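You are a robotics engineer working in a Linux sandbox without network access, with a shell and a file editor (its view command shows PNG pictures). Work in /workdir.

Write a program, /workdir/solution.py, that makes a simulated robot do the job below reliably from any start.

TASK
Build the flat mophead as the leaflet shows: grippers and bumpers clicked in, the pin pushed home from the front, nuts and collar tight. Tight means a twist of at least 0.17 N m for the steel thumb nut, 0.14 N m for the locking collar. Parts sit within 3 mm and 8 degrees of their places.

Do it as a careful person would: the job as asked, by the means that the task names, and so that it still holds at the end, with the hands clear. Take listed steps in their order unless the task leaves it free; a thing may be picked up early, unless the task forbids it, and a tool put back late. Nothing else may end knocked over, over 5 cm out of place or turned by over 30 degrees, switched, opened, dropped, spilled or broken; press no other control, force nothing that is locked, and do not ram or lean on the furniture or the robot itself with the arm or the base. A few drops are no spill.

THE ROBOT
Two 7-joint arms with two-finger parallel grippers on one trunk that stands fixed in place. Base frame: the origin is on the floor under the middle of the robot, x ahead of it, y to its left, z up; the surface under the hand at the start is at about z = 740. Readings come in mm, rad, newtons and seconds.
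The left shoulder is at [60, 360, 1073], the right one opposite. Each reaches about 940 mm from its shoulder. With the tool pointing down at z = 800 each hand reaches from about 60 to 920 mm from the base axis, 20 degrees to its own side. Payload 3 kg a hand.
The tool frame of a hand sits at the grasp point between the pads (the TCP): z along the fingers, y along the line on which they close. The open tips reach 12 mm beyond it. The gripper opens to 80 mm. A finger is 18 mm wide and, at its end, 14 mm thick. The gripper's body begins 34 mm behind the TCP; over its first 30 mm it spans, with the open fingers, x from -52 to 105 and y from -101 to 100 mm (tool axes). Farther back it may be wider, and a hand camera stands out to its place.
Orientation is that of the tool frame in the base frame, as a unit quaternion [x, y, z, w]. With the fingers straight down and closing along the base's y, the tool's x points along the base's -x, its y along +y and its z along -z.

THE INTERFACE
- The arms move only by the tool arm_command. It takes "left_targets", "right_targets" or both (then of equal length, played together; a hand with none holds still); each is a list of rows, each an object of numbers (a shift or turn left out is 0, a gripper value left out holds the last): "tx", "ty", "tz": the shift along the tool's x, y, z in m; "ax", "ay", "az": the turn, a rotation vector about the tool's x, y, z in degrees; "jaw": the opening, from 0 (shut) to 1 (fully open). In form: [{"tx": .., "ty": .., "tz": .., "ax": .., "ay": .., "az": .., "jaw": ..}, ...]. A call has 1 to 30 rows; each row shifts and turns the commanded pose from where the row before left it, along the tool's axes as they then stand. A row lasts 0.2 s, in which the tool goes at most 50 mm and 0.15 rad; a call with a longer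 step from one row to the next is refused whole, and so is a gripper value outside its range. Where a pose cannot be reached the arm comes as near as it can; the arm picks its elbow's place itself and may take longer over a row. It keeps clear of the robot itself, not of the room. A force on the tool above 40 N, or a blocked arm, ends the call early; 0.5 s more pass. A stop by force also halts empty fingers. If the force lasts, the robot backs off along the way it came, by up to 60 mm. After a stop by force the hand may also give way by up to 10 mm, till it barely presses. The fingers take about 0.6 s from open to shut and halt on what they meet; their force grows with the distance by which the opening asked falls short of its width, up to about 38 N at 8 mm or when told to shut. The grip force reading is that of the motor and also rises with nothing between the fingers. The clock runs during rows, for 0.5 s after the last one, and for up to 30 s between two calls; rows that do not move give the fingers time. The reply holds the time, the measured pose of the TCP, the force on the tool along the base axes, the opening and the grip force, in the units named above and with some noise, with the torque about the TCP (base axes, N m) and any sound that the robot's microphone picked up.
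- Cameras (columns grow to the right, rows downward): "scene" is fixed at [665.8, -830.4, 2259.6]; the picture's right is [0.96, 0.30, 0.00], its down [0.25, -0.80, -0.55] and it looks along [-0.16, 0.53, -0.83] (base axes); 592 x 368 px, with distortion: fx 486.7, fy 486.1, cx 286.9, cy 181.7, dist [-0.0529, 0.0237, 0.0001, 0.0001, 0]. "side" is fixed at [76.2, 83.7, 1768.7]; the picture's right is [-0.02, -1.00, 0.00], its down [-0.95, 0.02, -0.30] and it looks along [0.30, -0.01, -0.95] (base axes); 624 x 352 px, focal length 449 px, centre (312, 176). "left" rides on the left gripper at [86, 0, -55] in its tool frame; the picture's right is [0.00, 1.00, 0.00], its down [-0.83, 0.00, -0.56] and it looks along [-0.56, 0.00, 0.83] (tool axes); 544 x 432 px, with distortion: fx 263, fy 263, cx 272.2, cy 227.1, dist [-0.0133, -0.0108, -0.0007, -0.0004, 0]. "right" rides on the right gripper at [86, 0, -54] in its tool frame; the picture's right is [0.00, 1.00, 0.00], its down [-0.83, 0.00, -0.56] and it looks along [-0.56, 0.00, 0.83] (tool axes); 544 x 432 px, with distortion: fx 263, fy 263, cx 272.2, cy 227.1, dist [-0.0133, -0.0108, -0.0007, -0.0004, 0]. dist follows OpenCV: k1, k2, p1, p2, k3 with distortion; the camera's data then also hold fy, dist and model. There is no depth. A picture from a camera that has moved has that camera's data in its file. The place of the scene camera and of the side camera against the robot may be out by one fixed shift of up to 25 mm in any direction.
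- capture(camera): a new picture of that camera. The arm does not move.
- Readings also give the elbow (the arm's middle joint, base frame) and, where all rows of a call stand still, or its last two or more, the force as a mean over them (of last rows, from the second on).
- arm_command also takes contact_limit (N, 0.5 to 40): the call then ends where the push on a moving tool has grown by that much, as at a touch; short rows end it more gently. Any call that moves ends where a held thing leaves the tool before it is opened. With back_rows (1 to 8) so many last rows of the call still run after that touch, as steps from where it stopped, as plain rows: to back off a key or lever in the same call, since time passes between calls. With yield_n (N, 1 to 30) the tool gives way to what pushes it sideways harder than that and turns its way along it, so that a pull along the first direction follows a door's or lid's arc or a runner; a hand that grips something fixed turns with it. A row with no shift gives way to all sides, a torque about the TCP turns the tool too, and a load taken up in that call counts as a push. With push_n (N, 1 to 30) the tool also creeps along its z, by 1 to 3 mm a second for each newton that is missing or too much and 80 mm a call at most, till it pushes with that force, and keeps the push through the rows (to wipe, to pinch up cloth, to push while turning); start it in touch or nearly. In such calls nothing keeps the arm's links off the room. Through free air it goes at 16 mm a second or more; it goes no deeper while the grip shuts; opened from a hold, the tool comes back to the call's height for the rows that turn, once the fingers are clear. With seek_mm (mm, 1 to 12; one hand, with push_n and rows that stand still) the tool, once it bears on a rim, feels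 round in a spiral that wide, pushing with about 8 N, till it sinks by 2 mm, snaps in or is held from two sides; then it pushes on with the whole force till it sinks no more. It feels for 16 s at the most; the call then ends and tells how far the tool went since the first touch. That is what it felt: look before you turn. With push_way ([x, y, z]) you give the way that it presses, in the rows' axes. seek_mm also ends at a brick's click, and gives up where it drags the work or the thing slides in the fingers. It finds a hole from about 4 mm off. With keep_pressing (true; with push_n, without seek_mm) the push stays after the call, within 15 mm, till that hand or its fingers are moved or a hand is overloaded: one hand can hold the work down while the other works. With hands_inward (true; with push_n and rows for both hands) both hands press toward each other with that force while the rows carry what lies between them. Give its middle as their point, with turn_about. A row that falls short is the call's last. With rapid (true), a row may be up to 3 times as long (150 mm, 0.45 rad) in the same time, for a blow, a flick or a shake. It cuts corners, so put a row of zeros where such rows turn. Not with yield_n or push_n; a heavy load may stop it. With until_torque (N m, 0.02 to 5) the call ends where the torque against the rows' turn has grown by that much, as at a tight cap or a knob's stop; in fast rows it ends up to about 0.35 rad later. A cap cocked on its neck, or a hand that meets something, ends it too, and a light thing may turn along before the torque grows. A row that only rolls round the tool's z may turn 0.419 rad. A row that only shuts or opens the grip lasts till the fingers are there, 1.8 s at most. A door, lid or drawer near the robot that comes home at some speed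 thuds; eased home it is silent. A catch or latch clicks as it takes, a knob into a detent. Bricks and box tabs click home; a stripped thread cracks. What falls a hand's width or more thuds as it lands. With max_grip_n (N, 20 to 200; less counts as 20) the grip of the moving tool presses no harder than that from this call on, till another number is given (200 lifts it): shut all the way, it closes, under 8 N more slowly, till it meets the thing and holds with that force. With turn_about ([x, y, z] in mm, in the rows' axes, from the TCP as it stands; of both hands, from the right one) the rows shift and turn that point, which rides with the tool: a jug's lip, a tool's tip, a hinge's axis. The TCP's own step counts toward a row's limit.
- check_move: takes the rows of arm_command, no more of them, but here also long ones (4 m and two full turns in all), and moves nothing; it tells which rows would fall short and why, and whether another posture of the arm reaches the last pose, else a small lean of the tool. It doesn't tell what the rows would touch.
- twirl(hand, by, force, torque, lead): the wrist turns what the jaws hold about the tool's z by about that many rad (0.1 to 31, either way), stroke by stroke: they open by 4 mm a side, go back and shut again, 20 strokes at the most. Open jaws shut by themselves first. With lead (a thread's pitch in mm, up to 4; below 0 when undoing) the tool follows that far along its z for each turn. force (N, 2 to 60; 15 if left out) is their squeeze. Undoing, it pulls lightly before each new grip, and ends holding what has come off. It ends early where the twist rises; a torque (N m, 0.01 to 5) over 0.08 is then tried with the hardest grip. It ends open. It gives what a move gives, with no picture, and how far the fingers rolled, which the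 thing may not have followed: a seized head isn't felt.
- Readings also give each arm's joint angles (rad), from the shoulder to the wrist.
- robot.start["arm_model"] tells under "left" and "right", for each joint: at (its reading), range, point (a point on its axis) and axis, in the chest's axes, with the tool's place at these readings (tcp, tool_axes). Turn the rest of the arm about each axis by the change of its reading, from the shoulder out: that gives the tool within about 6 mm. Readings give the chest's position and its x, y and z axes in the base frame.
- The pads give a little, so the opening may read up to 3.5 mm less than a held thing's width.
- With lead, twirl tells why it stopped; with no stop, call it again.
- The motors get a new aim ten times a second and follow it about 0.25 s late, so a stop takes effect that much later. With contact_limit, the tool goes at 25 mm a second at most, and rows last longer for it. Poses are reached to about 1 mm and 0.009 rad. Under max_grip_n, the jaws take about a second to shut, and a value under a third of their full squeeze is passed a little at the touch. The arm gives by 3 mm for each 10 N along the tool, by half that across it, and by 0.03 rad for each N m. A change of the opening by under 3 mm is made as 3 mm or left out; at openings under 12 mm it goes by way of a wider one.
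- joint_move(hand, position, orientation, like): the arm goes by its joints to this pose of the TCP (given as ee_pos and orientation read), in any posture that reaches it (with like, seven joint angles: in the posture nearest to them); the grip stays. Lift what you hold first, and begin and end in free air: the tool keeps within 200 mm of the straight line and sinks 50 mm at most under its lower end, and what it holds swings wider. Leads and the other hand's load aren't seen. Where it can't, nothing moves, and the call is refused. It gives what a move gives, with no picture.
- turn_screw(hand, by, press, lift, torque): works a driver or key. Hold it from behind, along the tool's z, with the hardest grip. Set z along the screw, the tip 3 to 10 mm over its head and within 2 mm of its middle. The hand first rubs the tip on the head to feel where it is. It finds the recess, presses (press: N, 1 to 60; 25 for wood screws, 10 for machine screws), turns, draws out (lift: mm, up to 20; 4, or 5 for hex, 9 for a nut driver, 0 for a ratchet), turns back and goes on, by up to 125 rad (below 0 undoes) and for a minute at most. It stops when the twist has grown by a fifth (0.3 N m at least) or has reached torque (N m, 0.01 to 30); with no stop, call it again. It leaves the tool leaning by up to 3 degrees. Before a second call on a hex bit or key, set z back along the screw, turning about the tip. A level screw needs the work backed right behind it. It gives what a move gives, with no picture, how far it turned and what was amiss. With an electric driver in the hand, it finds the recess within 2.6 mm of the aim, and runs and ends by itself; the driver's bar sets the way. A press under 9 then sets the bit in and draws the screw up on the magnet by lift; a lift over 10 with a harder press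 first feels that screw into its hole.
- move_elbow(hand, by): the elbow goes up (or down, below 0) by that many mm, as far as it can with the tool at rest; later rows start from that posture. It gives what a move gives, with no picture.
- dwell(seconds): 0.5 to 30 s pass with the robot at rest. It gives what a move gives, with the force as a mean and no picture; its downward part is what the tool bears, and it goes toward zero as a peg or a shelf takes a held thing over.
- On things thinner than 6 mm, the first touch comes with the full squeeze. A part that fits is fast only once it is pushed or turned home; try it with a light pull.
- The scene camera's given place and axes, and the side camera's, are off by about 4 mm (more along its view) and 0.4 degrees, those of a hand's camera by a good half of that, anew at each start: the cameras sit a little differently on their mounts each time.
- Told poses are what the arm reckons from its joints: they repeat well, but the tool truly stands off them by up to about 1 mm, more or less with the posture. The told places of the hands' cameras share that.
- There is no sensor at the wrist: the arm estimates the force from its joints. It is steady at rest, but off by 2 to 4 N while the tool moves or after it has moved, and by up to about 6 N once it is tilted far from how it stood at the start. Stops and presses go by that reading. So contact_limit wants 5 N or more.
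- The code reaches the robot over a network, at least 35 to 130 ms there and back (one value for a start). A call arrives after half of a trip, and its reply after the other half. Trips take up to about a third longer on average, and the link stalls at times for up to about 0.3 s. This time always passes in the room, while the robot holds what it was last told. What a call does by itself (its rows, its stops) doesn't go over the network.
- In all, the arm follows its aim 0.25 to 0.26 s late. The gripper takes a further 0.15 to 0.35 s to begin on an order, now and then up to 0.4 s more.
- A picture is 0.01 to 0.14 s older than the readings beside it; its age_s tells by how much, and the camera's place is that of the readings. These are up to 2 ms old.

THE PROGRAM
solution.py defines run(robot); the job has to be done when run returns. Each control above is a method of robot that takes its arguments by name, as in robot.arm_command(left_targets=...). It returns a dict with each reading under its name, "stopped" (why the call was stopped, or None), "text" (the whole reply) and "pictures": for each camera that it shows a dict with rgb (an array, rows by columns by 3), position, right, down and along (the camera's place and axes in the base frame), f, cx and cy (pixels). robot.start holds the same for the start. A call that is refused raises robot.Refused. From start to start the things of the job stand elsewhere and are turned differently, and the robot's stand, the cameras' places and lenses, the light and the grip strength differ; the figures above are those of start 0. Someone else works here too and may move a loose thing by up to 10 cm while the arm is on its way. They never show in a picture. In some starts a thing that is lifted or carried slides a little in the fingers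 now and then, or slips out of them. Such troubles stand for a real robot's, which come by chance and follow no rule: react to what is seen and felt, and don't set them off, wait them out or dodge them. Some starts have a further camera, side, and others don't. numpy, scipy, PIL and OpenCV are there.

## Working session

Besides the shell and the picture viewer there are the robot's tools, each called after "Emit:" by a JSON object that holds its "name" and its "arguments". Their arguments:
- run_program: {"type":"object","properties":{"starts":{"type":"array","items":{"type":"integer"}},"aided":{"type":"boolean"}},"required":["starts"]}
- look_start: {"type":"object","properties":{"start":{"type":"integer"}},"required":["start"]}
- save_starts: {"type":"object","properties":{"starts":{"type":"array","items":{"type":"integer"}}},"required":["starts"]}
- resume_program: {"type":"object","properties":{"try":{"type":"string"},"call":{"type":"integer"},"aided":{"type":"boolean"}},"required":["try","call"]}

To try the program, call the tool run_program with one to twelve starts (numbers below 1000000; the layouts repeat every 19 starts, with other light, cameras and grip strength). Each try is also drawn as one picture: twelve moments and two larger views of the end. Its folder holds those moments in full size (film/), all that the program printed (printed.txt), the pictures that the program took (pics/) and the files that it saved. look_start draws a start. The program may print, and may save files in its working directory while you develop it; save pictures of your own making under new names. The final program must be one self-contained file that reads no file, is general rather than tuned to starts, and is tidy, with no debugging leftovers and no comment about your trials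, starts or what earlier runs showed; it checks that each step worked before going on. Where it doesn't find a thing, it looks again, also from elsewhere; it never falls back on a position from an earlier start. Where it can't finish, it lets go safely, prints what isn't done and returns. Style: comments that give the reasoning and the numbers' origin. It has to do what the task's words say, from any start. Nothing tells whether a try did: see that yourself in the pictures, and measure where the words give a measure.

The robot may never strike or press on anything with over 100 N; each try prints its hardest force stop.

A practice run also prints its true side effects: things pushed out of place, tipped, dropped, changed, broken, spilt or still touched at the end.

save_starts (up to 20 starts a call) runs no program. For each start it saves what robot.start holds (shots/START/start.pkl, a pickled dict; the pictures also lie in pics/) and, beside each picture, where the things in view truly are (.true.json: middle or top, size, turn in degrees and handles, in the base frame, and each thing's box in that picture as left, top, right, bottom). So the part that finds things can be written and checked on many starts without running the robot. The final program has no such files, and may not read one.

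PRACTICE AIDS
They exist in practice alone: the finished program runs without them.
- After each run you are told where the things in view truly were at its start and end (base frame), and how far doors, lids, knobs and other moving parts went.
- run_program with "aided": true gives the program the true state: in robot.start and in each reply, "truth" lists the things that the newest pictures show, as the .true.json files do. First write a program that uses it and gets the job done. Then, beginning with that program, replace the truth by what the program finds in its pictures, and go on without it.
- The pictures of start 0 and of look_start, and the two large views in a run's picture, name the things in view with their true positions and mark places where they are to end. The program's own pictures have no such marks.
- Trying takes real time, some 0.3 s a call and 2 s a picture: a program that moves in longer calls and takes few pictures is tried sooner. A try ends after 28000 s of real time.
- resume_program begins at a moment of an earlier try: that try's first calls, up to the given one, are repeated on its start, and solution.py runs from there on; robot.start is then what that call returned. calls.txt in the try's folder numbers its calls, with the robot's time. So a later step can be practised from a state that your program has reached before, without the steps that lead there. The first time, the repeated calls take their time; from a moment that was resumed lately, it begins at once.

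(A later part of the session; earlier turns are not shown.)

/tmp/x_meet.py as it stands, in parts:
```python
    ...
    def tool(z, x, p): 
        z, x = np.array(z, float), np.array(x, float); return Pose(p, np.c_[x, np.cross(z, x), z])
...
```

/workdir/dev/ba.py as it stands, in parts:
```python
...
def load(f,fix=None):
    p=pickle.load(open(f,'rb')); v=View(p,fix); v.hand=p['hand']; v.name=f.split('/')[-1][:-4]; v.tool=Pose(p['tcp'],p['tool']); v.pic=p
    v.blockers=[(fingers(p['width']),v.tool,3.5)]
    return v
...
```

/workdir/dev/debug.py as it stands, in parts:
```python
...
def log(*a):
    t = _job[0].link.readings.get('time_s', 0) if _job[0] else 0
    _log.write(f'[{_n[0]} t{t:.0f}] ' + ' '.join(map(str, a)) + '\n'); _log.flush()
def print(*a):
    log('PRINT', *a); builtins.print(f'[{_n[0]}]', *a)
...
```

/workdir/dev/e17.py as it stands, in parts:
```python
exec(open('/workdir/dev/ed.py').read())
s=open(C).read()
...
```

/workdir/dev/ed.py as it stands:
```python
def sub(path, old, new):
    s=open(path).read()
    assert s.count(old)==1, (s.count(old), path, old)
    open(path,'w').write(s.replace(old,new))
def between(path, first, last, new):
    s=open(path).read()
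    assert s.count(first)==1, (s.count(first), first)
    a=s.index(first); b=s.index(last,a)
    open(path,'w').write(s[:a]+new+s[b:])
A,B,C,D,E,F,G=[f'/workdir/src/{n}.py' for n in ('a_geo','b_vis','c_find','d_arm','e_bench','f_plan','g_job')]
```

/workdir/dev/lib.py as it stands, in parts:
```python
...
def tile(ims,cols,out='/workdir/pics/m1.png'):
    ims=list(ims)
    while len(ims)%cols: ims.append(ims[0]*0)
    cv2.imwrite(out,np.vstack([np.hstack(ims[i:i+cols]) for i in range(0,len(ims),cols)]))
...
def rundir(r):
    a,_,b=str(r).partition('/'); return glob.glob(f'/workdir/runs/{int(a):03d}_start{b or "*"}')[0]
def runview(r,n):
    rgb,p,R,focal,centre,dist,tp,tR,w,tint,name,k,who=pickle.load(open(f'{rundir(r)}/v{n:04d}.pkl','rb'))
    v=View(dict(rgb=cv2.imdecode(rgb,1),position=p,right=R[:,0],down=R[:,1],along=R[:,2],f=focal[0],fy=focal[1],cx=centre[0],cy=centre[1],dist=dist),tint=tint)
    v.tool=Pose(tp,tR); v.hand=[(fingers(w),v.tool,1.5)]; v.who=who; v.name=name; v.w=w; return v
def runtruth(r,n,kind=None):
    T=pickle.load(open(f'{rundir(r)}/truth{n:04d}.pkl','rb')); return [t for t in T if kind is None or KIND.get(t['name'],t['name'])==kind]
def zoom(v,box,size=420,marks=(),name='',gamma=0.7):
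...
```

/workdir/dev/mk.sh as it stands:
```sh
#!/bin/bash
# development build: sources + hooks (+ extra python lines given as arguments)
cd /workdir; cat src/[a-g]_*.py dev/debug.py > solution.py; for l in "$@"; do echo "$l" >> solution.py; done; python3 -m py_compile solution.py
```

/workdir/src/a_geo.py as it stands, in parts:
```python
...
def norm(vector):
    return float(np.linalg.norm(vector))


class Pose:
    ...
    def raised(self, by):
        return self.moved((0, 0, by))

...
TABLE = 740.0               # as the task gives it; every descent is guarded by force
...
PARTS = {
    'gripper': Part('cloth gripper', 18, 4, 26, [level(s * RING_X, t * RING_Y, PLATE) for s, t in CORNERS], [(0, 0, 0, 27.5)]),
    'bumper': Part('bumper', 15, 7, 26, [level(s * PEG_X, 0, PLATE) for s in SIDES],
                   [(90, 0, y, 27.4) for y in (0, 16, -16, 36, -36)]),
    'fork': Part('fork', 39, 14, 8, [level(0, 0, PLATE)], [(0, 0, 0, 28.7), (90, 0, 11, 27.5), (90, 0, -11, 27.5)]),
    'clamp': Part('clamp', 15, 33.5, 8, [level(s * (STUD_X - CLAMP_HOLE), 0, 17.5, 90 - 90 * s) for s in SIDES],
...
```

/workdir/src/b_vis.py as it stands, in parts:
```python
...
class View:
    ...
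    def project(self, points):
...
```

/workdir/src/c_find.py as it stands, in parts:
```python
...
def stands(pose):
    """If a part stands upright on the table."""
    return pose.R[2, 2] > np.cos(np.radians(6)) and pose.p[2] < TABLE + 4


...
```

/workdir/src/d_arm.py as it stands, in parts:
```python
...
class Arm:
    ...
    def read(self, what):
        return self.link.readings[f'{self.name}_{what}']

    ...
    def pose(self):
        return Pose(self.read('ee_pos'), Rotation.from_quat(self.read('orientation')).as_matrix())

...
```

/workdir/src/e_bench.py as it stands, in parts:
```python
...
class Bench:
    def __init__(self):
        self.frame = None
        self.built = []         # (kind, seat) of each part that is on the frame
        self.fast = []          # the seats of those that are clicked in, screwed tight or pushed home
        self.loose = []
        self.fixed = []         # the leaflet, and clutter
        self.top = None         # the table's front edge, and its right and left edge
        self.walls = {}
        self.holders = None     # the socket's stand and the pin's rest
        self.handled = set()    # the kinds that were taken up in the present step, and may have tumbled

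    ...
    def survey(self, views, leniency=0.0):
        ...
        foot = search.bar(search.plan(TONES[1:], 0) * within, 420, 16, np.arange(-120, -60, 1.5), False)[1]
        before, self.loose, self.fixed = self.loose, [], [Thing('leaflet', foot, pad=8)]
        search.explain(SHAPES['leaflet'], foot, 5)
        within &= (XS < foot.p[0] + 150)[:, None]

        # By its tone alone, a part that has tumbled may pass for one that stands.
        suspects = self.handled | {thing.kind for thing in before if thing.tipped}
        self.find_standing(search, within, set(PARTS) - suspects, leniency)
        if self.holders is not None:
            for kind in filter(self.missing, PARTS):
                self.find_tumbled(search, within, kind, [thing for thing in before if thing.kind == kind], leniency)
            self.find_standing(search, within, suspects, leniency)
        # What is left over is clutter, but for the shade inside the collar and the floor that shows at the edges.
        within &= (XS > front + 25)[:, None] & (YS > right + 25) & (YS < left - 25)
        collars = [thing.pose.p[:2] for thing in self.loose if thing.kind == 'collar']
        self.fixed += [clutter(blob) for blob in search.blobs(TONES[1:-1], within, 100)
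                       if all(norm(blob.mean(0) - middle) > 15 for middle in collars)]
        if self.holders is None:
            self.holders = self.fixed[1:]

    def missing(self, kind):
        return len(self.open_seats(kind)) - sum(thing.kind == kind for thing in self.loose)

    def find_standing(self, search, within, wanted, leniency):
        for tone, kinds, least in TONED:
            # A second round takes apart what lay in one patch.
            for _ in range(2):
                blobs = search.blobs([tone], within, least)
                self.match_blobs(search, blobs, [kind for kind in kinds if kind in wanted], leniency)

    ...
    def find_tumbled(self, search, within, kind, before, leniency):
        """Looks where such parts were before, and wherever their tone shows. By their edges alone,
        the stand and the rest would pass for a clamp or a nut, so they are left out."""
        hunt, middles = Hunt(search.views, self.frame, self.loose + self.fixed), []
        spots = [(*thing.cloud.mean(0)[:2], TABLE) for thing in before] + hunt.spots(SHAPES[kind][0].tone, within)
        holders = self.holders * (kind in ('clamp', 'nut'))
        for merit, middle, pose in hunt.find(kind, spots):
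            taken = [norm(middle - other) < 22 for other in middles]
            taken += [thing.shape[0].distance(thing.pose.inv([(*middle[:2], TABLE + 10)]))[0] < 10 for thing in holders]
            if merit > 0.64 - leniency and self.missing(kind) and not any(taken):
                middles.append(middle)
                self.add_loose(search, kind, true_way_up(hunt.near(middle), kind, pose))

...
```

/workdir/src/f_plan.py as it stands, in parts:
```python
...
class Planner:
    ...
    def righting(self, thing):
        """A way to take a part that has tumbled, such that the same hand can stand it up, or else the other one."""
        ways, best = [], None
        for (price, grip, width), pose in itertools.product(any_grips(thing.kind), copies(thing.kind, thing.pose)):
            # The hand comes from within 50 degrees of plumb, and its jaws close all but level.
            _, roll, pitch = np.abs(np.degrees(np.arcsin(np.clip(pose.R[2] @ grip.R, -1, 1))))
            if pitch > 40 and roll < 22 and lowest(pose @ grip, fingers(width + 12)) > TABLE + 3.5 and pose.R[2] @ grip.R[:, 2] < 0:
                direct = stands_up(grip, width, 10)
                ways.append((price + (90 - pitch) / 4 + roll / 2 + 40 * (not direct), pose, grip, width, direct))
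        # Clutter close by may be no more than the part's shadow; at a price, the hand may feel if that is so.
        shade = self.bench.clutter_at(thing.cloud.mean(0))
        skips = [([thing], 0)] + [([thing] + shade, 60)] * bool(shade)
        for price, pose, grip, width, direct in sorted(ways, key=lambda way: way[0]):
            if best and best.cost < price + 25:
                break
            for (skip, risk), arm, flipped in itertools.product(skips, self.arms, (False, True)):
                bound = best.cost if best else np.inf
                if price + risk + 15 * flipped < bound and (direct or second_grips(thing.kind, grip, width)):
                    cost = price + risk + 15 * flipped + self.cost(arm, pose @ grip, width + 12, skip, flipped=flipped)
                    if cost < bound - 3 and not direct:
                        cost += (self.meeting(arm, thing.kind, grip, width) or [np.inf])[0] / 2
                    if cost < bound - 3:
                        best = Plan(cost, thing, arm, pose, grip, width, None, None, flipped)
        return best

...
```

```bash
cd /workdir; export OMP_NUM_THREADS=1; cat > /tmp/p5.py <<'E'
exec(open('/workdir/dev/ed.py').read())
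sub(C, '''    """If a part stands upright on the table."""
    return pose.R[2, 2] > np.cos(np.radians(6)) and pose.p[2] < TABLE + 4
''', '''    """If a part stands upright on the table. A fit from afar may lean by 10 degrees, but a part
    that truly leans on something is also raised."""
    return pose.R[2, 2] > np.cos(np.radians(15)) and pose.p[2] < TABLE + 3.5
''')
sub(F, "best.cost < price + 25:", "best.cost < price + 12:")
sub(E, '''        self.handled = set() ''', '''        self.counted = Counter()    # how many parts of each kind have been seen at once
        self.handled = set() ''')
sub(E, '''        if self.holders is not None:
            for kind in filter(self.missing, PARTS):
                self.find_tumbled(search, within, kind, [thing for thing in before if thing.kind == kind], leniency)
            self.find_standing(search, within, suspects, leniency)
''', '''        for kind in filter(self.lost, PARTS):
            self.find_tumbled(search, within, kind, [thing for thing in before if thing.kind == kind], leniency)
        self.find_standing(search, within, suspects, leniency)
        self.counted |= self.count()
''')
between(E, "    def missing(self, kind):", "    def find_standing", '''    def count(self):
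        return Counter([kind for kind, _ in self.built] + [thing.kind for thing in self.loose])

    def missing(self, kind):
        return self.count()[kind] < len(PARTS[kind].seats)

    def lost(self, kind):
        return self.count()[kind] < self.counted[kind]

''')
sub(E, "if merit > 0.64 - leniency and self.missing(kind) and", "if merit > 0.64 - leniency and self.lost(kind) and")
sub(E, '''        self.holders = None     # the socket's stand and the pin's rest
''', '''        self.holders = []       # the socket's stand and the pin's rest
''')
sub(E, '''        if self.holders is None:
            self.holders = self.fixed[1:]
''', '''        self.holders = self.holders or self.fixed[1:]
''')
E
python3 /tmp/p5.py; sed -n '/^class Bench/,/@property/p' src/e_bench.py; dev/mk.sh "$(cat dev/x_drop2.py)" "DROPS={k:(1,0.55) for k in PARTS}"
```

```text
class Bench:
    def __init__(self):
        self.frame = None
        self.built = []         # (kind, seat) of each part that is on the frame
        self.fast = []          # the seats of those that are clicked in, screwed tight or pushed home
        self.loose = []
        self.fixed = []         # the leaflet, and clutter
        self.top = None         # the table's front edge, and its right and left edge
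        self.walls = {}
        self.holders = []       # the socket's stand and the pin's rest
        self.counted = Counter()    # how many parts of each kind have been seen at once
        self.handled = set()    # the kinds that were taken up in the present step, and may have tumbled

    @property
```

Emit:
{"name": "run_program", "arguments": {"starts": [20,21,22,23,24,26,27,28], "aided": true}}

```text
start 20: the program ran to its end; ended at 1823 s after 841 calls; force stops 0; side effects: none; picture: runs/047_start20/film.png
truly, at the start (base frame, mm): bare mop frame middle [564.0, -13.0, 766.0], turned -80.0 degrees; saddle clamp middle [403.0, 116.0, 748.0], turned -91.0 degrees; saddle clamp middle [683.0, -328.0, 748.0], turned -177.0 degrees; swivel fork middle [685.0, 156.0, 762.0], turned -111.0 degrees; pole socket middle [686.0, -14.0, 788.0], turned 33.0 degrees; pivot pin middle [412.0, 16.0, 751.0], turned -63.0 degrees; cloth gripper middle [495.0, 369.0, 747.0], turned 111.0 degrees; cloth gripper middle [485.0, 285.0, 747.0], turned 95.0 degrees; cloth gripper middle [424.0, 294.0, 747.0], turned 120.0 degrees; cloth gripper middle [591.0, 229.0, 747.0], turned 71.0 degrees; end bumper middle [666.0, 285.0, 748.0], turned 172.0 degrees; steel thumb nut middle [462.0, -249.0, 747.0], turned 126.0 degrees; end bumper middle [753.0, -246.0, 748.0], turned -2.0 degrees; steel thumb nut middle [394.0, -254.0, 747.0], turned -25.0 degrees; locking collar middle [680.0, -82.0, 751.0], turned 96.0 degrees; socket stand middle [570.0, -280.0, 751.0], turned -90.0 degrees
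truly, at the end (base frame, mm): bare mop frame middle [570.0, -13.0, 766.0], turned -81.0 degrees; saddle clamp middle [579.0, -64.0, 766.0], turned -80.0 degrees; saddle clamp middle [561.0, 38.0, 766.0], turned 99.0 degrees; swivel fork middle [570.0, -13.0, 772.0], turned -81.0 degrees; pole socket middle [570.0, -12.0, 816.0], turned 99.0 degrees; pivot pin middle [563.0, -14.0, 784.0], turned -81.0 degrees; cloth gripper middle [573.0, 113.0, 758.0], turned 121.0 degrees; cloth gripper middle [614.0, -131.0, 758.0], turned 33.0 degrees; cloth gripper middle [566.0, -139.0, 758.0], turned 54.0 degrees; cloth gripper middle [526.0, 106.0, 758.0], turned 93.0 degrees; end bumper middle [541.0, 161.0, 758.0], turned -80.0 degrees; steel thumb nut middle [559.0, 50.0, 781.0], turned -37.0 degrees; end bumper middle [598.0, -187.0, 758.0], turned -80.0 degrees; steel thumb nut middle [580.0, -76.0, 781.0], turned -34.0 degrees; locking collar middle [570.0, -12.0, 857.0], turned 0.0 degrees; socket stand middle [570.0, -280.0, 751.0], turned -90.0 degrees
[253] Trouble in fitting thumb nut 1: DROP nut.
[292] Trouble in fitting thumb nut 1: there is no clear way for the right hand.
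[406] Trouble in fitting thumb nut 2: the part was not found, or no hand can get at it.
[455] Trouble in fitting thumb nut 2: there is no clear way for the right hand.
[611] Trouble in fitting the socket: DROP socket.
[659] slide socket [ 0.01 -0.05  0.06] [-0.01  0.11 -0.56]
[841] The mophead is built.
[841] cpu 254 pics 182

start 21: the program ran to its end; ended at 1466 s after 680 calls; force stops 1, the hardest at 40 N; side effects: none; picture: runs/047_start21/film.png
truly, at the start (base frame, mm): bare mop frame middle [550.0, 40.0, 766.0], turned -95.0 degrees; saddle clamp middle [657.0, 34.0, 748.0], turned 179.0 degrees; saddle clamp middle [439.0, 187.0, 748.0], turned -173.0 degrees; swivel fork middle [732.0, 433.0, 762.0], turned 161.0 degrees; pole socket middle [504.0, -379.0, 788.0], turned 18.0 degrees; pivot pin middle [429.0, -13.0, 748.0], turned 40.0 degrees; cloth gripper middle [602.0, 413.0, 747.0], turned 100.0 degrees; cloth gripper middle [468.0, 366.0, 747.0], turned 102.0 degrees; cloth gripper middle [449.0, 312.0, 747.0], turned 65.0 degrees; cloth gripper middle [532.0, 368.0, 747.0], turned 83.0 degrees; end bumper middle [680.0, 299.0, 748.0], turned 93.0 degrees; steel thumb nut middle [478.0, -198.0, 747.0], turned 55.0 degrees; end bumper middle [679.0, -251.0, 748.0], turned -113.0 degrees; steel thumb nut middle [417.0, -291.0, 747.0], turned 124.0 degrees; locking collar middle [655.0, -75.0, 751.0], turned 88.0 degrees; socket stand middle [570.0, -230.0, 751.0], turned -90.0 degrees
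truly, at the end (base frame, mm): bare mop frame middle [551.0, 39.0, 766.0], turned -95.0 degrees; saddle clamp middle [546.0, -12.0, 766.0], turned -95.0 degrees; saddle clamp middle [555.0, 90.0, 766.0], turned 85.0 degrees; swivel fork middle [551.0, 38.0, 772.0], turned 85.0 degrees; pole socket middle [526.0, -154.0, 788.0], turned 8.0 degrees; pivot pin middle [429.0, -13.0, 748.0], turned 40.0 degrees; cloth gripper middle [537.0, 164.0, 758.0], turned 96.0 degrees; cloth gripper middle [517.0, -83.0, 758.0], turned 114.0 degrees; cloth gripper middle [565.0, -87.0, 758.0], turned 58.0 degrees; cloth gripper middle [584.0, 160.0, 758.0], turned 77.0 degrees; end bumper middle [565.0, 214.0, 758.0], turned 85.0 degrees; steel thumb nut middle [545.0, -25.0, 781.0], turned 159.0 degrees; end bumper middle [536.0, -137.0, 758.0], turned -94.0 degrees; steel thumb nut middle [556.0, 102.0, 781.0], turned 101.0 degrees; locking collar middle [655.0, -75.0, 751.0], turned 88.0 degrees; socket stand middle [570.0, -230.0, 751.0], turned -90.0 degrees
[141] Trouble in fitting bumper 1: DROP bumper.
[246] Trouble in fitting clamp 1: DROP clamp.
[322] Trouble in fitting thumb nut 1: DROP nut.
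[368] slide nut [ 6.89  0.07 -4.51] [-0.03 10.67  0.01]
[373] Trouble in fitting thumb nut 1: the left hand does not pass round the thumb nut.
[587] Trouble in fitting the socket: DROP socket.
[607] Trouble in fitting the socket: the part was not found, or no hand can get at it.
[625] Trouble in fitting the socket: the part was not found, or no hand can get at it.
[641] Trouble in fitting the socket: the part was not found, or no hand can get at it.
[662] Trouble in fitting the socket: the socket is not where it was.
[680] Trouble in fitting the socket: the part was not found, or no hand can get at it.
[680] Not done: fitting the socket, fitting the pin, fitting the collar.
[680] cpu 377 pics 181

start 22: the program ran to its end; ended at 934 s after 483 calls; force stops 0; side effects: none; picture: runs/047_start22/film.png
truly, at the start (base frame, mm): bare mop frame middle [519.0, 4.0, 766.0], turned -94.0 degrees; saddle clamp middle [660.0, 43.0, 748.0], turned 8.0 degrees; saddle clamp middle [426.0, -296.0, 748.0], turned 72.0 degrees; swivel fork middle [633.0, 207.0, 762.0], turned 26.0 degrees; pole socket middle [389.0, -149.0, 788.0], turned 42.0 degrees; pivot pin middle [403.0, 126.0, 751.0], turned -66.0 degrees; cloth gripper middle [403.0, 226.0, 747.0], turned 74.0 degrees; cloth gripper middle [397.0, 314.0, 747.0], turned 78.0 degrees; cloth gripper middle [592.0, 325.0, 747.0], turned 121.0 degrees; cloth gripper middle [469.0, 248.0, 747.0], turned 87.0 degrees; end bumper middle [644.0, 267.0, 748.0], turned -92.0 degrees; steel thumb nut middle [427.0, -215.0, 747.0], turned 110.0 degrees; end bumper middle [645.0, -206.0, 748.0], turned -45.0 degrees; steel thumb nut middle [535.0, -360.0, 747.0], turned -32.0 degrees; locking collar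 middle [675.0, -44.0, 751.0], turned 82.0 degrees; leaflet middle [817.0, 16.0, 873.0], turned -89.0 degrees
truly, at the end (base frame, mm): bare mop frame middle [518.0, 4.0, 766.0], turned -95.0 degrees; saddle clamp middle [514.0, -47.0, 766.0], turned -95.0 degrees; saddle clamp middle [523.0, 55.0, 766.0], turned 84.0 degrees; swivel fork middle [518.0, 4.0, 772.0], turned -95.0 degrees; pole socket middle [389.0, -149.0, 788.0], turned 42.0 degrees; pivot pin middle [403.0, 126.0, 751.0], turned -66.0 degrees; cloth gripper middle [483.0, -117.0, 758.0], turned -20.0 degrees; cloth gripper middle [531.0, -122.0, 758.0], turned 89.0 degrees; cloth gripper middle [506.0, 130.0, 758.0], turned 116.0 degrees; cloth gripper middle [554.0, 125.0, 758.0], turned 97.0 degrees; end bumper middle [535.0, 179.0, 758.0], turned -96.0 degrees; steel thumb nut middle [512.0, -60.0, 781.0], turned 83.0 degrees; end bumper middle [502.0, -171.0, 758.0], turned 85.0 degrees; steel thumb nut middle [526.0, -232.0, 747.0], turned -33.0 degrees; locking collar middle [675.0, -44.0, 751.0], turned 82.0 degrees; socket stand middle [520.0, -280.0, 751.0], turned -90.0 degrees
[33] Trouble in fitting cloth gripper 1: DROP gripper.
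[240] Trouble in fitting clamp 1: DROP clamp.
[274] slide clamp [-0.69 -0.01 10.84] [ 0.01  0.22 -0.09]
[315] Trouble in fitting thumb nut 1: DROP nut.
[351] slide nut [1.22 0.03 0.74] [ 0.04 -3.93 -0.01]
[395] Trouble in fitting thumb nut 2: the part was not found, or no hand can get at it.
[415] Trouble in fitting thumb nut 2: the part was not found, or no hand can get at it.
[433] Trouble in fitting thumb nut 2: the part was not found, or no hand can get at it.
[449] Trouble in fitting thumb nut 2: the part was not found, or no hand can get at it.
[467] Trouble in fitting thumb nut 2: the part was not found, or no hand can get at it.
[483] Trouble in fitting thumb nut 2: the part was not found, or no hand can get at it.
[483] Not done: fitting thumb nut 2, fitting the socket, fitting the pin, fitting the collar.
[483] cpu 198 pics 137

start 23: the program ran to its end; ended at 1499 s after 640 calls; force stops 1, the hardest at 40 N; side effects: none; picture: runs/047_start23/film.png
truly, at the start (base frame, mm): bare mop frame middle [610.0, 23.0, 766.0], turned -89.0 degrees; saddle clamp middle [456.0, 106.0, 748.0], turned 41.0 degrees; saddle clamp middle [482.0, -134.0, 748.0], turned 78.0 degrees; swivel fork middle [746.0, 56.0, 762.0], turned -29.0 degrees; pole socket middle [583.0, -206.0, 788.0], turned 163.0 degrees; pivot pin middle [478.0, -54.0, 747.0], turned 78.0 degrees; cloth gripper middle [509.0, 205.0, 747.0], turned -133.0 degrees; cloth gripper middle [545.0, 271.0, 747.0], turned 99.0 degrees; cloth gripper middle [627.0, 359.0, 747.0], turned -82.0 degrees; cloth gripper middle [605.0, 276.0, 747.0], turned 89.0 degrees; end bumper middle [712.0, 330.0, 748.0], turned -57.0 degrees; steel thumb nut middle [491.0, -210.0, 747.0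], turned 117.0 degrees; end bumper middle [726.0, -226.0, 748.0], turned -69.0 degrees; steel thumb nut middle [443.0, -264.0, 747.0], turned -156.0 degrees; locking collar middle [750.0, -105.0, 751.0], turned -65.0 degrees; socket stand middle [620.0, -280.0, 751.0], turned -90.0 degrees
truly, at the end (base frame, mm): bare mop frame middle [603.0, 21.0, 766.0], turned -88.0 degrees; saddle clamp middle [605.0, -30.0, 766.0], turned -88.0 degrees; saddle clamp middle [602.0, 72.0, 766.0], turned 92.0 degrees; swivel fork middle [604.0, 22.0, 772.0], turned -88.0 degrees; pole socket middle [786.0, 121.0, 756.0], turned -91.0 degrees; pivot pin middle [478.0, -54.0, 747.0], turned 78.0 degrees; cloth gripper middle [574.0, 144.0, 758.0], turned 102.0 degrees; cloth gripper middle [632.0, -102.0, 758.0], turned -169.0 degrees; cloth gripper middle [584.0, -103.0, 758.0], turned 123.0 degrees; end bumper middle [596.0, 197.0, 758.0], turned -88.0 degrees; steel thumb nut middle [606.0, -43.0, 781.0], turned 149.0 degrees; end bumper middle [610.0, -154.0, 758.0], turned 92.0 degrees; steel thumb nut middle [601.0, 85.0, 781.0], turned -142.0 degrees; locking collar middle [750.0, -105.0, 751.0], turned -65.0 degrees; socket stand middle [620.0, -280.0, 751.0], turned -90.0 degrees
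[32] Trouble in fitting cloth gripper 1: DROP gripper.
[194] slide bumper [ 0.13 -0.   -0.4 ] [ 0.03 -1.03 -0.11]
[226] Trouble in fitting the fork: DROP fork.
[495] Trouble in fitting the socket: DROP socket.
[529] Trouble in fitting the socket: there is no clear way for the right hand.
[561] Trouble in fitting the socket: the part was not found, or no hand can get at it.
[585] Trouble in fitting the socket: the part was not found, or no hand can get at it.
[611] Trouble in fitting the socket: the part was not found, or no hand can get at it.
[636] Trouble in fitting the socket: the part was not found, or no hand can get at it.
[640] Not done: fitting the socket, fitting the pin, fitting the collar.
[640] cpu 454 pics 156

start 24: the program ran to its end; ended at 1792 s after 844 calls; force stops 1, the hardest at 40 N; side effects: none; picture: runs/047_start24/film.png
truly, at the start (base frame, mm): bare mop frame middle [613.0, 61.0, 766.0], turned -92.0 degrees; saddle clamp middle [468.0, 412.0, 748.0], turned 139.0 degrees; saddle clamp middle [481.0, -280.0, 748.0], turned -17.0 degrees; swivel fork middle [732.0, 227.0, 762.0], turned -8.0 degrees; pole socket middle [733.0, -129.0, 788.0], turned -104.0 degrees; pivot pin middle [511.0, 119.0, 751.0], turned -91.0 degrees; cloth gripper middle [461.0, 290.0, 747.0], turned -166.0 degrees; cloth gripper middle [447.0, 228.0, 747.0], turned 109.0 degrees; cloth gripper middle [675.0, 404.0, 747.0], turned -99.0 degrees; cloth gripper middle [516.0, 206.0, 747.0], turned 125.0 degrees; end bumper middle [708.0, 312.0, 748.0], turned -79.0 degrees; steel thumb nut middle [545.0, -191.0, 747.0], turned -27.0 degrees; end bumper middle [732.0, -234.0, 748.0], turned -62.0 degrees; steel thumb nut middle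 [487.0, -160.0, 747.0], turned 120.0 degrees; locking collar middle [729.0, 28.0, 751.0], turned 80.0 degrees; socket stand middle [620.0, -230.0, 751.0], turned -90.0 degrees
truly, at the end (base frame, mm): bare mop frame middle [614.0, 57.0, 766.0], turned -91.0 degrees; saddle clamp middle [615.0, 108.0, 766.0], turned 89.0 degrees; saddle clamp middle [612.0, 5.0, 766.0], turned -91.0 degrees; swivel fork middle [614.0, 57.0, 772.0], turned 89.0 degrees; pole socket middle [614.0, 57.0, 816.0], turned 88.0 degrees; pivot pin middle [607.0, 57.0, 784.0], turned -91.0 degrees; cloth gripper middle [588.0, -67.0, 758.0], turned -151.0 degrees; cloth gripper middle [592.0, 181.0, 758.0], turned 168.0 degrees; cloth gripper middle [640.0, 180.0, 757.0], turned -101.0 degrees; cloth gripper middle [636.0, -67.0, 758.0], turned -127.0 degrees; end bumper middle [616.0, 233.0, 758.0], turned -91.0 degrees; steel thumb nut middle [615.0, 121.0, 781.0], turned 16.0 degrees; end bumper middle [611.0, -119.0, 758.0], turned -91.0 degrees; steel thumb nut middle [613.0, -7.0, 781.0], turned 120.0 degrees; locking collar middle [614.0, 57.0, 857.0], turned -27.0 degrees; socket stand middle [620.0, -230.0, 751.0], turned -90.0 degrees
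[33] Trouble in fitting cloth gripper 1: DROP gripper.
[170] slide bumper [-0.11 -0.07 -0.15] [ 0.1  -1.6   0.18]
[198] slide bumper [-0.01 -0.07  0.55] [0.24 0.96 0.17]
[219] Trouble in fitting the fork: DROP fork.
[247] Trouble in fitting the fork: something is in the way at the fork.
[401] Trouble in fitting thumb nut 1: DROP nut.
[434] Trouble in fitting thumb nut 1: the jaws shut on 0.0 mm, not on the thumb nut.
[564] slide nut [ 0.28  0.02 -0.03] [-0.02 -4.68 -0.  ]
[628] Trouble in fitting the socket: DROP socket.
[844] The mophead is built.
[844] cpu 396 pics 205

start 26: the program ran to its end; ended at 1126 s after 582 calls; force stops 0; side effects: none; picture: runs/047_start26/film.png
truly, at the start (base frame, mm): bare mop frame middle [645.0, 38.0, 766.0], turned -88.0 degrees; saddle clamp middle [740.0, 368.0, 748.0], turned -129.0 degrees; saddle clamp middle [785.0, -38.0, 748.0], turned 58.0 degrees; swivel fork middle [751.0, 112.0, 762.0], turned -93.0 degrees; pole socket middle [524.0, -431.0, 788.0], turned -64.0 degrees; pivot pin middle [533.0, -103.0, 747.0], turned -117.0 degrees; cloth gripper middle [548.0, 338.0, 747.0], turned 65.0 degrees; cloth gripper middle [496.0, 179.0, 747.0], turned 54.0 degrees; cloth gripper middle [505.0, 249.0, 747.0], turned 8.0 degrees; cloth gripper middle [675.0, 315.0, 747.0], turned 107.0 degrees; end bumper middle [765.0, 205.0, 748.0], turned -109.0 degrees; steel thumb nut middle [579.0, -200.0, 747.0], turned -43.0 degrees; end bumper middle [827.0, -245.0, 748.0], turned 31.0 degrees; steel thumb nut middle [645.0, -215.0, 747.0], turned 129.0 degrees; locking collar middle [736.0, -190.0, 751.0], turned -78.0 degrees; socket stand middle [670.0, -280.0, 751.0], turned -90.0 degrees
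truly, at the end (base frame, mm): bare mop frame middle [644.0, 36.0, 766.0], turned -87.0 degrees; saddle clamp middle [647.0, -16.0, 766.0], turned -87.0 degrees; saddle clamp middle [642.0, 88.0, 766.0], turned 94.0 degrees; swivel fork middle [644.0, 36.0, 772.0], turned -87.0 degrees; pole socket middle [524.0, -431.0, 788.0], turned -64.0 degrees; pivot pin middle [533.0, -103.0, 747.0], turned -117.0 degrees; cloth gripper middle [614.0, 158.0, 758.0], turned 67.0 degrees; cloth gripper middle [626.0, -89.0, 758.0], turned 85.0 degrees; cloth gripper middle [662.0, 161.0, 758.0], turned 26.0 degrees; cloth gripper middle [674.0, -87.0, 758.0], turned 109.0 degrees; end bumper middle [636.0, 211.0, 758.0], turned -87.0 degrees; steel thumb nut middle [868.0, -273.0, 753.0], turned 158.0 degrees; end bumper middle [653.0, -140.0, 758.0], turned -87.0 degrees; steel thumb nut middle [641.0, 100.0, 781.0], turned 115.0 degrees; locking collar middle [736.0, -190.0, 751.0], turned -78.0 degrees; socket stand middle [670.0, -280.0, 751.0], turned -90.0 degrees
[130] Trouble in fitting bumper 1: DROP bumper.
[270] Trouble in fitting the fork: DROP fork.
[372] Trouble in fitting thumb nut 1: DROP nut.
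[458] Trouble in fitting thumb nut 2: the part was not found, or no hand can get at it.
[489] Trouble in fitting thumb nut 2: something is in the way at the thumb nut.
[516] Trouble in fitting thumb nut 2: the thumb nut is not where it was.
[539] Trouble in fitting thumb nut 2: the part was not found, or no hand can get at it.
[559] Trouble in fitting thumb nut 2: the part was not found, or no hand can get at it.
[582] Trouble in fitting thumb nut 2: the part was not found, or no hand can get at it.
[582] Not done: fitting thumb nut 2, fitting the socket, fitting the pin, fitting the collar.
[582] cpu 292 pics 158

start 27: the program ran to its end; ended at 1875 s after 941 calls; force stops 0; side effects: none; picture: runs/047_start27/film.png
truly, at the start (base frame, mm): bare mop frame middle [615.0, 56.0, 766.0], turned -85.0 degrees; saddle clamp middle [488.0, 155.0, 748.0], turned -80.0 degrees; saddle clamp middle [755.0, 115.0, 748.0], turned -167.0 degrees; swivel fork middle [766.0, 222.0, 762.0], turned 116.0 degrees; pole socket middle [599.0, -389.0, 788.0], turned -129.0 degrees; pivot pin middle [499.0, 1.0, 747.0], turned 129.0 degrees; cloth gripper middle [535.0, 380.0, 747.0], turned 81.0 degrees; cloth gripper middle [473.0, 353.0, 747.0], turned 80.0 degrees; cloth gripper middle [739.0, 408.0, 747.0], turned -18.0 degrees; cloth gripper middle [568.0, 284.0, 747.0], turned 64.0 degrees; end bumper middle [758.0, 351.0, 748.0], turned -79.0 degrees; steel thumb nut middle [462.0, -204.0, 747.0], turned 55.0 degrees; end bumper middle [712.0, -253.0, 748.0], turned -104.0 degrees; steel thumb nut middle [542.0, -241.0, 747.0], turned -119.0 degrees; locking collar middle [747.0, 5.0, 751.0], turned 76.0 degrees; socket stand middle [620.0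, -230.0, 751.0], turned -90.0 degrees
truly, at the end (base frame, mm): bare mop frame middle [615.0, 59.0, 766.0], turned -86.0 degrees; saddle clamp middle [619.0, 7.0, 766.0], turned -86.0 degrees; saddle clamp middle [610.0, 110.0, 766.0], turned 95.0 degrees; swivel fork middle [615.0, 59.0, 772.0], turned 94.0 degrees; pole socket middle [615.0, 59.0, 816.0], turned -86.0 degrees; pivot pin middle [607.0, 58.0, 784.0], turned -86.0 degrees; cloth gripper middle [581.0, 181.0, 758.0], turned 84.0 degrees; cloth gripper middle [648.0, -63.0, 758.0], turned 85.0 degrees; cloth gripper middle [600.0, -66.0, 758.0], turned -51.0 degrees; cloth gripper middle [629.0, 185.0, 758.0], turned 83.0 degrees; end bumper middle [601.0, 235.0, 758.0], turned -85.0 degrees; steel thumb nut middle [610.0, 123.0, 781.0], turned -48.0 degrees; end bumper middle [628.0, -116.0, 758.0], turned -84.0 degrees; steel thumb nut middle [620.0, -5.0, 781.0], turned -86.0 degrees; locking collar middle [615.0, 59.0, 857.0], turned 35.0 degrees; socket stand middle [620.0, -230.0, 751.0], turned -90.0 degrees
[32] Trouble in fitting cloth gripper 1: DROP gripper.
[86] Trouble in fitting cloth gripper 2: the cloth gripper is not where it was.
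[194] Trouble in fitting bumper 1: DROP bumper.
[231] slide bumper [ 0.08 -0.06  2.08] [-0.26 -2.43  0.16]
[281] Trouble in fitting the fork: DROP fork.
[314] Trouble in fitting the fork: the fork has slipped from the fingers.
[370] Trouble in fitting clamp 1: DROP clamp.
[418] Trouble in fitting clamp 2: something is in the way at the clamp.
[449] Trouble in fitting clamp 2: something is in the way at the clamp.
[485] Trouble in fitting clamp 2: the clamp has shifted far in the fingers.
[547] Trouble in fitting thumb nut 1: DROP nut.
[703] Trouble in fitting the socket: DROP socket.
[760] slide socket [0.34 0.02 0.82] [-0.38 -2.78 -0.37]
[941] The mophead is built.
[941] cpu 384 pics 232

start 28: the program ran to its end; ended at 1822 s after 852 calls; force stops 0; side effects: none; picture: runs/047_start28/film.png
truly, at the start (base frame, mm): bare mop frame middle [552.0, 10.0, 766.0], turned -90.0 degrees; saddle clamp middle [411.0, 160.0, 748.0], turned -124.0 degrees; saddle clamp middle [419.0, -56.0, 748.0], turned 9.0 degrees; swivel fork middle [570.0, 420.0, 762.0], turned -28.0 degrees; pole socket middle [449.0, -136.0, 788.0], turned -21.0 degrees; pivot pin middle [426.0, 38.0, 748.0], turned -23.0 degrees; cloth gripper middle [433.0, 345.0, 747.0], turned 63.0 degrees; cloth gripper middle [446.0, 270.0, 747.0], turned 88.0 degrees; cloth gripper middle [498.0, 347.0, 747.0], turned 92.0 degrees; cloth gripper middle [577.0, 257.0, 747.0], turned -10.0 degrees; end bumper middle [663.0, 204.0, 748.0], turned -126.0 degrees; steel thumb nut middle [500.0, -265.0, 747.0], turned 76.0 degrees; end bumper middle [680.0, -290.0, 748.0], turned -68.0 degrees; steel thumb nut middle [453.0, -310.0, 747.0], turned 114.0 degrees; locking collar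 middle [669.0, -99.0, 751.0], turned -134.0 degrees; pin rest middle [406.0, 60.0, 747.0], turned -83.0 degrees
truly, at the end (base frame, mm): bare mop frame middle [549.0, 8.0, 766.0], turned -92.0 degrees; saddle clamp middle [551.0, 60.0, 766.0], turned 89.0 degrees; saddle clamp middle [548.0, -42.0, 766.0], turned -92.0 degrees; swivel fork middle [550.0, 9.0, 772.0], turned 88.0 degrees; pole socket middle [549.0, 9.0, 816.0], turned -92.0 degrees; pivot pin middle [542.0, 9.0, 784.0], turned -91.0 degrees; cloth gripper middle [521.0, -115.0, 758.0], turned -29.0 degrees; cloth gripper middle [569.0, -116.0, 758.0], turned 104.0 degrees; cloth gripper middle [529.0, 133.0, 758.0], turned 60.0 degrees; cloth gripper middle [577.0, 132.0, 758.0], turned 3.0 degrees; end bumper middle [555.0, 184.0, 758.0], turned -92.0 degrees; steel thumb nut middle [551.0, 72.0, 781.0], turned 46.0 degrees; end bumper middle [543.0, -167.0, 758.0], turned 88.0 degrees; steel thumb nut middle [547.0, -56.0, 781.0], turned 140.0 degrees; locking collar middle [549.0, 9.0, 857.0], turned 178.0 degrees; socket stand middle [570.0, -280.0, 751.0], turned -90.0 degrees
[202] Trouble in fitting the fork: DROP fork.
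[241] Trouble in fitting the fork: there is no clear way for the right hand.
[356] Trouble in fitting clamp 1: DROP clamp.
[385] Trouble in fitting clamp 1: something is in the way at the clamp.
[418] Trouble in fitting clamp 1: something is in the way at the clamp.
[512] Trouble in fitting thumb nut 1: DROP nut.
[852] The mophead is built.
[852] cpu 300 pics 201
```

```bash
cd /workdir; export OMP_NUM_THREADS=1; cat > dev/pl.sh <<'E'
#!/bin/bash
# plans and prints of a run between two calls
d=$(ls -d /workdir/runs/0$(echo $1 | cut -d/ -f1)_start$(echo $1 | cut -d/ -f2))
grep -E "PLAN|PRINT" $d/log.txt | awk -v a=$2 -v b=$3 '{n=substr($1,2)+0; if (n>=a && n<=b) print}' | sed -E "s/np.float64//g; s/'(grasp|seat|tool|tipped|w)', //g; s/; yaw//g; s/, lean//g; s/ t[0-9]+\]/]/; s/PRINT Trouble in fitting//; s/['(,]//g" | cut -c1-${4:-170}
E
chmod +x dev/pl.sh; dev/pl.sh 47/20 253 520; python3 dev/lg.py 47/20 284 294 '^((?!FIT).)*$' 170; echo; dev/pl.sh 47/28 202 420;  python3 dev/lg.py 47/28 232 243 '^((?!FIT).)*$' 170
```

```text
[253]  thumb nut 1: DROP nut.
[276] PLAN nut nut 61.1) left 418.9 -128.8 754.3 180.0 0.0) 23.8 None None True 418.9 -128.8 753.3 180.0 0.0))
[292]  thumb nut 1: there is no clear way for the right hand.
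[318] PLAN nut nut 13.1) right 395.6 -253.4 755.5 60.0 0.0) 23.8 64.0 0.0 34.5 -0.0 0.0) 577.1 -77.9 790.0 69.8 0.0) False 395.6 -253.4 740.0 60.0 0.0))
[406] PLAN nut None
[406]  thumb nut 2: the part was not found or no hand can get at it.
[429] PLAN nut nut 58.0) right 418.4 -137.7 754.4 60.0 0.0) 23.8 None None True 418.4 -137.7 753.4 60.0 0.0))
[433] PLAN nut nut 61.8) right 419.4 -136.1 757.3 60.3 2.3) 23.8 None None True 417.8 -138.8 755.8 60.3 17.9))
[438] PLAN nut nut 61.2) left 418.1 -138.2 754.4 -74.7 1.4) 23.8 None None True 418.1 -138.2 753.4 -74.7 1.4))
[455]  thumb nut 2: there is no clear way for the right hand.
[482] PLAN nut nut 58.4) right 418.0 -136.1 754.5 135.0 0.0) 23.8 None None True 418.0 -136.1 753.5 135.0 0.0))
284 take L 8 {cl: 8} (418.4 -127.4 753.4 -179.9 0.5) F[0.5 1. 1.5] w36.2
285 shut L 1 (418.1 -127.5 753.2 180.0 0.5) F[0.4 0.7 1.2] w24.0
287 grip L 2 (418.4 -127.6 779.7 -179.9 0.5) F[ 0.6 -0.1 0.4] w24.0
288 hand_over R 1 (439.8 -370.1 1035.1 0.0 20.0) F[ 0.5 -1.1 0 ] w35.8
292 PRINT Trouble in fitting thumb nut 1: there is no clear way for the right hand.
292 STEP fitting thumb nut 1
293 stand_clear L 15 {cl: 15} (418.9 -127.9 849.9 -179.9 0.4) F[ 1. 0.5 -0.1] w24.0
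294 try_routes L J (417.6 -134.7 813.4 -90.0 1.1) F[0.3 0.8 0.8] w24.0

[202]  the fork: DROP fork.
[225] PLAN fork fork 75.0) left 571.0 -5.0 779.3 67.8 21.9) 27.5 None None True 580.7 27.7 770.8 -129.6 83.9))
[241]  the fork: there is no clear way for the right hand.
[266] PLAN fork fork 55.9) left 629.4 134.4 764.4 6.8 1.0) 27.5 None None True 662.3 138.3 752.0 73.1 89.0))
[319] PLAN fork fork 1.0) right 687.7 -239.0 779.0 -30.6 0.0) 28.7 0.0 0.0 10.0 -0.0 0.0) 552.1 7.5 789.0 89.4 0.0) False 687.7 -239.0 740.0 -30.6 0.0))
[341] PLAN clamp clamp 3.0) left 410.0 160.2 755.0 56.2 0.0) 28.5 -51.5 0.0 17.5 180.0 0.0) 554.1 61.4 772.5 -90.6 0.0) False 410.0 160.2 740.0 -123.8 0.0))
[356]  clamp 1: DROP clamp.
[377] PLAN clamp clamp 26.6) left 476.3 115.7 755.0 56.3 0.0) 28.5 -51.5 0.0 17.5 180.0 0.0) 551.9 61.0 772.5 -90.4 0.0) False 476.3 115.7 740.0 -123.7 0.0))
[385]  clamp 1: something is in the way at the clamp.
[408] PLAN clamp clamp 25.9) left 476.7 115.7 755.0 -124.7 0.0) 28.5 -51.5 0.0 17.5 180.0 0.0) 554.0 59.3 772.5 -90.7 0.0) False 476.7 115.7 740.0 55.3 0.0))
[412] PLAN clamp clamp 26.6) left 477.9 116.1 755.0 55.8 0.0) 28.5 -51.5 0.0 17.5 180.0 0.0) 554.0 59.3 772.5 -90.7 0.0) False 477.9 116.1 740.0 -124.2 0.0))
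[418]  clamp 1: something is in the way at the clamp.
232 take L 3 (580.3 -8.4 808.7 68.1 21.8) F[-0.3 -0.9 0.7] w39.7
233 take L 8 {cl: 8} (570.7 -4.2 782.9 67.5 21.8) F[-0.5 -0.7 0.4] w39.7
234 shut L 1 (570.8 -4.1 782.9 67.6 21.7) F[-0.5 -0.8 0.6] w27.0
236 grip L 2 (570.9 -3.6 808.8 67.5 21.8) F[-0.4 -0.5 -0.1] w27.0
237 hand_over R 1 (440.2 -369.8 1034.8 0.0 19.9) F[-2. 1.3 1.8] w39.7
241 PRINT Trouble in fitting the fork: there is no clear way for the right hand.
241 STEP fitting the fork
242 stand_clear L 9 {cl: 15} (571.0 -4.1 850.3 67.5 21.8) F[-0.7 -0.3 -0.6] w27.0
243 try_routes L J (629.0 129.0 833.0 8.3 21.8) F[-0.2 -1. 0.1] w27.0
```

```bash
cd /workdir; export OMP_NUM_THREADS=1; dev/pl.sh 47/27 33 110 150; dev/pl.sh 47/27 281 520 150; echo; dev/pl.sh 47/24 219 280 150; dev/pl.sh 47/24 401 470 150; python3 dev/lg.py 47/24 244 247 '^((?!FIT).)*$' 170;  python3 dev/lg.py 47/27 416 418 '^((?!FIT).)*$' 170; python3 dev/lg.py 47/27 447 449 '^((?!FIT).)*$' 170
```

```text
[55] PLAN gripper gripper 5.3) left 567.0 284.4 758.0 -59.9 0.0) 27.5 -124.0 24.0 10.0 -0.0 0.0) 627.0 182.1 768.0 -39.5 0.0) False 567.0 284.4 740.0 
[80] PLAN gripper gripper 5.4) left 534.9 380.2 758.0 -30.0 0.0) 27.5 -124.0 -24.0 10.0 -0.0 0.0) 579.6 176.6 768.0 -39.4 0.0) False 534.9 380.2 740.0
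[86]  cloth gripper 2: the cloth gripper is not where it was.
[107] PLAN gripper gripper 5.3) left 590.6 360.5 758.0 -45.0 0.0) 27.5 -124.0 -24.0 10.0 -0.0 0.0) 580.6 177.1 768.0 -39.6 0.0) False 590.6 360.5 740.
[281]  the fork: DROP fork.
[303] PLAN fork fork 10.8) left 763.2 216.4 779.0 11.6 0.0) 27.5 0.0 0.0 10.0 -0.0 0.0) 627.5 55.6 789.0 5.1 0.0) False 752.4 214.2 740.0 -78.4 0.0))
[314]  the fork: the fork has slipped from the fingers.
[337] PLAN fork fork 10.8) left 778.9 220.8 779.0 12.6 0.0) 27.5 0.0 0.0 10.0 -0.0 0.0) 627.4 55.4 789.0 5.1 0.0) False 768.2 218.4 740.0 -77.4 0.0))
[357] PLAN clamp clamp 1.0) left 488.8 155.3 755.0 -79.6 0.0) 28.5 51.5 0.0 17.5 -0.0 0.0) 621.3 2.6 772.5 -84.8 0.0) False 488.8 155.3 740.0 -79.6 0.
[370]  clamp 1: DROP clamp.
[391] PLAN clamp clamp 1.7) left 755.0 116.1 755.0 14.0 0.0) 28.5 -51.5 0.0 17.5 180.0 0.0) 612.1 105.9 772.5 -84.8 0.0) False 755.0 116.1 740.0 -166.
[411] PLAN clamp clamp 33.2) left 530.8 118.9 755.0 -79.9 0.0) 28.5 51.5 0.0 17.5 -0.0 0.0) 619.9 15.8 772.5 -84.8 0.0) False 533.3 105.2 740.0 -79.9 
[418]  clamp 2: something is in the way at the clamp.
[441] PLAN clamp clamp 29.2) left 533.3 105.3 755.0 -80.2 0.0) 28.5 51.5 0.0 17.5 -0.0 0.0) 621.9 3.3 772.5 -85.2 0.0) False 533.3 105.3 740.0 -80.2 0
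[449]  clamp 2: something is in the way at the clamp.
[469] PLAN clamp clamp 33.2) left 528.9 118.4 755.0 -80.0 0.0) 28.5 51.5 0.0 17.5 -0.0 0.0) 621.7 17.1 772.5 -85.5 0.0) False 531.3 104.7 740.0 -80.0 
[485]  clamp 2: the clamp has shifted far in the fingers.
[512] PLAN clamp clamp 1.0) left 491.5 168.2 755.0 -59.7 0.0) 28.5 51.5 0.0 17.5 -0.0 0.0) 622.3 3.3 772.5 -85.5 0.0) False 491.5 168.2 740.0 -59.7 0.

[219]  the fork: DROP fork.
[240] PLAN fork fork 71.5) left 698.9 224.7 769.7 -95.4 2.1) 27.5 None None True 695.3 191.5 753.5 -51.9 88.6))
[247]  the fork: something is in the way at the fork.
[269] PLAN fork fork 71.2) left 699.2 224.5 770.8 -95.2 1.3) 27.5 None None True 695.8 191.8 753.7 -102.6 89.8))
[401]  thumb nut 1: DROP nut.
[425] PLAN nut nut 84.6) right 563.6 -87.1 762.8 87.9 1.9) 13.4 None None True 570.2 -87.4 752.6 -88.7 88.1))
[434]  thumb nut 1: the jaws shut on 0.0 mm not on the thumb nut.
[455] PLAN nut nut 16.7) right 585.5 -32.7 768.5 90.0 0.6) 23.8 None None True 585.5 -32.5 753.5 90.0 0.6))
244 take L 3 (700.3 226.2 816.8 -95.5 1.2) F[ 0.3 0.6 -0.7] w40.0
246 take L 2 (701.4 227.1 802.5 -94.9 0.6) F[ 1.3 -0.7 -1.6] w40.0
247 take L 8 {cl: 8} (700.7 226.4 778.6 -95.5 0.7) F[-0.2 0 -1.9] w40.0 STOP8 touch
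247 PRINT Trouble in fitting the fork: something is in the way at the fork.
247 STEP fitting the fork
417 take L 2 (531.3 117.9 785.1 -79.4 0.4) F[0.4 1.1 2.3] w41.5
418 take L 8 {cl: 8} (530.5 117.8 762.1 -79.5 0.5) F[0.8 1.8 1.9] w41.5 STOP8 touch
418 PRINT Trouble in fitting clamp 2: something is in the way at the clamp.
418 STEP fitting clamp 2
448 take L 2 (532.7 104.6 785.0 -79.6 0.2) F[1.7 1.4 0 ] w40.6
449 take L 8 {cl: 8} (533.1 104.5 762.1 -79.6 0.2) F[1.1 0.4 0.1] w40.6 STOP8 touch
449 PRINT Trouble in fitting clamp 2: something is in the way at the clamp.
449 STEP fitting clamp 2
```

```bash
cd /workdir; export OMP_NUM_THREADS=1; cat > dev/sh.py <<'E'
# sh.py RUN:n:kind[:index] ... the view with the truth of that kind marked, and the best fit made there
exec(open('/workdir/dev/lib.py').read())
ims=[]
for a in sys.argv[1:]:
    r,n,kind,*rest=a.split(':'); n=int(n); v=runview(r,n); h=int(rest[0]) if rest else 70
    T=runtruth(r,n,kind); 
    if len(rest)>1: c=np.array(eval(rest[1]),float)
    else: c=np.array(min(T,key=lambda t:norm((v.tool.p-t['centre'])[:2]))['centre'])
    print(a,[(t['centre'],t.get('tilt')) for t in T])
    px=np.clip(v.project(c).astype(int),h,v.size-h)
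    F=[f for f in pickle.load(open(rundir(r)+'/fits.pkl','rb')) if f[0]==n and f[1]==kind]
    marks=max(F,key=lambda f:f[5])[6] if F else []
    ims.append(zoom(v,(*(px-h),*(px+h)),300,marks,a[:24]))
tile(ims,4)
E
python3 dev/sh.py 47/27:415:clamp 47/27:446:clamp 47/24:244:fork 47/24:431:nut 47/27:85:gripper 47/26:486:nut 47/20:436:nut 47/21:661:socket:110
```

```text
Traceback (most recent call last):
  File "/workdir/dev/sh.py", line 5, in <module>
    r,n,kind,*rest=a.split(':'); n=int(n); v=runview(r,n); h=int(rest[0]) if rest else 70
                                             ~~~~~~~^^^^^
  File "<string>", line 62, in runview
FileNotFoundError: [Errno 2] No such file or directory: '/workdir/runs/047_start27/v0415.pkl'
```

```bash
cd /workdir; export OMP_NUM_THREADS=1; sed -i 's/n=int(n); v=runview/n=max(int(f[-8:-4]) for f in glob.glob(rundir(r)+"\/v0*.pkl") if int(f[-8:-4])<=int(n)); v=runview/' dev/sh.py; python3 dev/sh.py 47/27:416:clamp 47/27:485:clamp 47/24:245:fork 47/24:431:nut 47/27:86:gripper 47/26:486:nut 47/20:436:nut 47/21:662:socket:110
```

```text
47/27:416:clamp [([533.0, 105.0, 748.0], 0), ([612.0, 105.0, 766.0], 0)]
47/27:485:clamp [([622.0, 5.0, 830.0], 15), ([614.0, 105.0, 766.0], 0)]
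47/24:245:fork [([699.0, 215.0, 755.0], 90)]
47/24:431:nut [([545.0, -191.0, 747.0], 0), ([588.0, -33.0, 757.0], 0)]
47/27:86:gripper [([590.0, 360.0, 747.0], 0), ([473.0, 353.0, 747.0], 0), ([668.0, 250.0, 747.0], 0), ([628.0, 181.0, 758.0], 0)]
47/26:486:nut [([868.0, -273.0, 753.0], 90), ([641.0, 100.0, 781.0], 0)]Traceback (most recent call last):
  File "/workdir/dev/sh.py", line 6, in <module>
    T=runtruth(r,n,kind);
  File "<string>", line 66, in runtruth
FileNotFoundError: [Errno 2] No such file or directory: '/workdir/runs/047_start20/truth0436.pkl'
```

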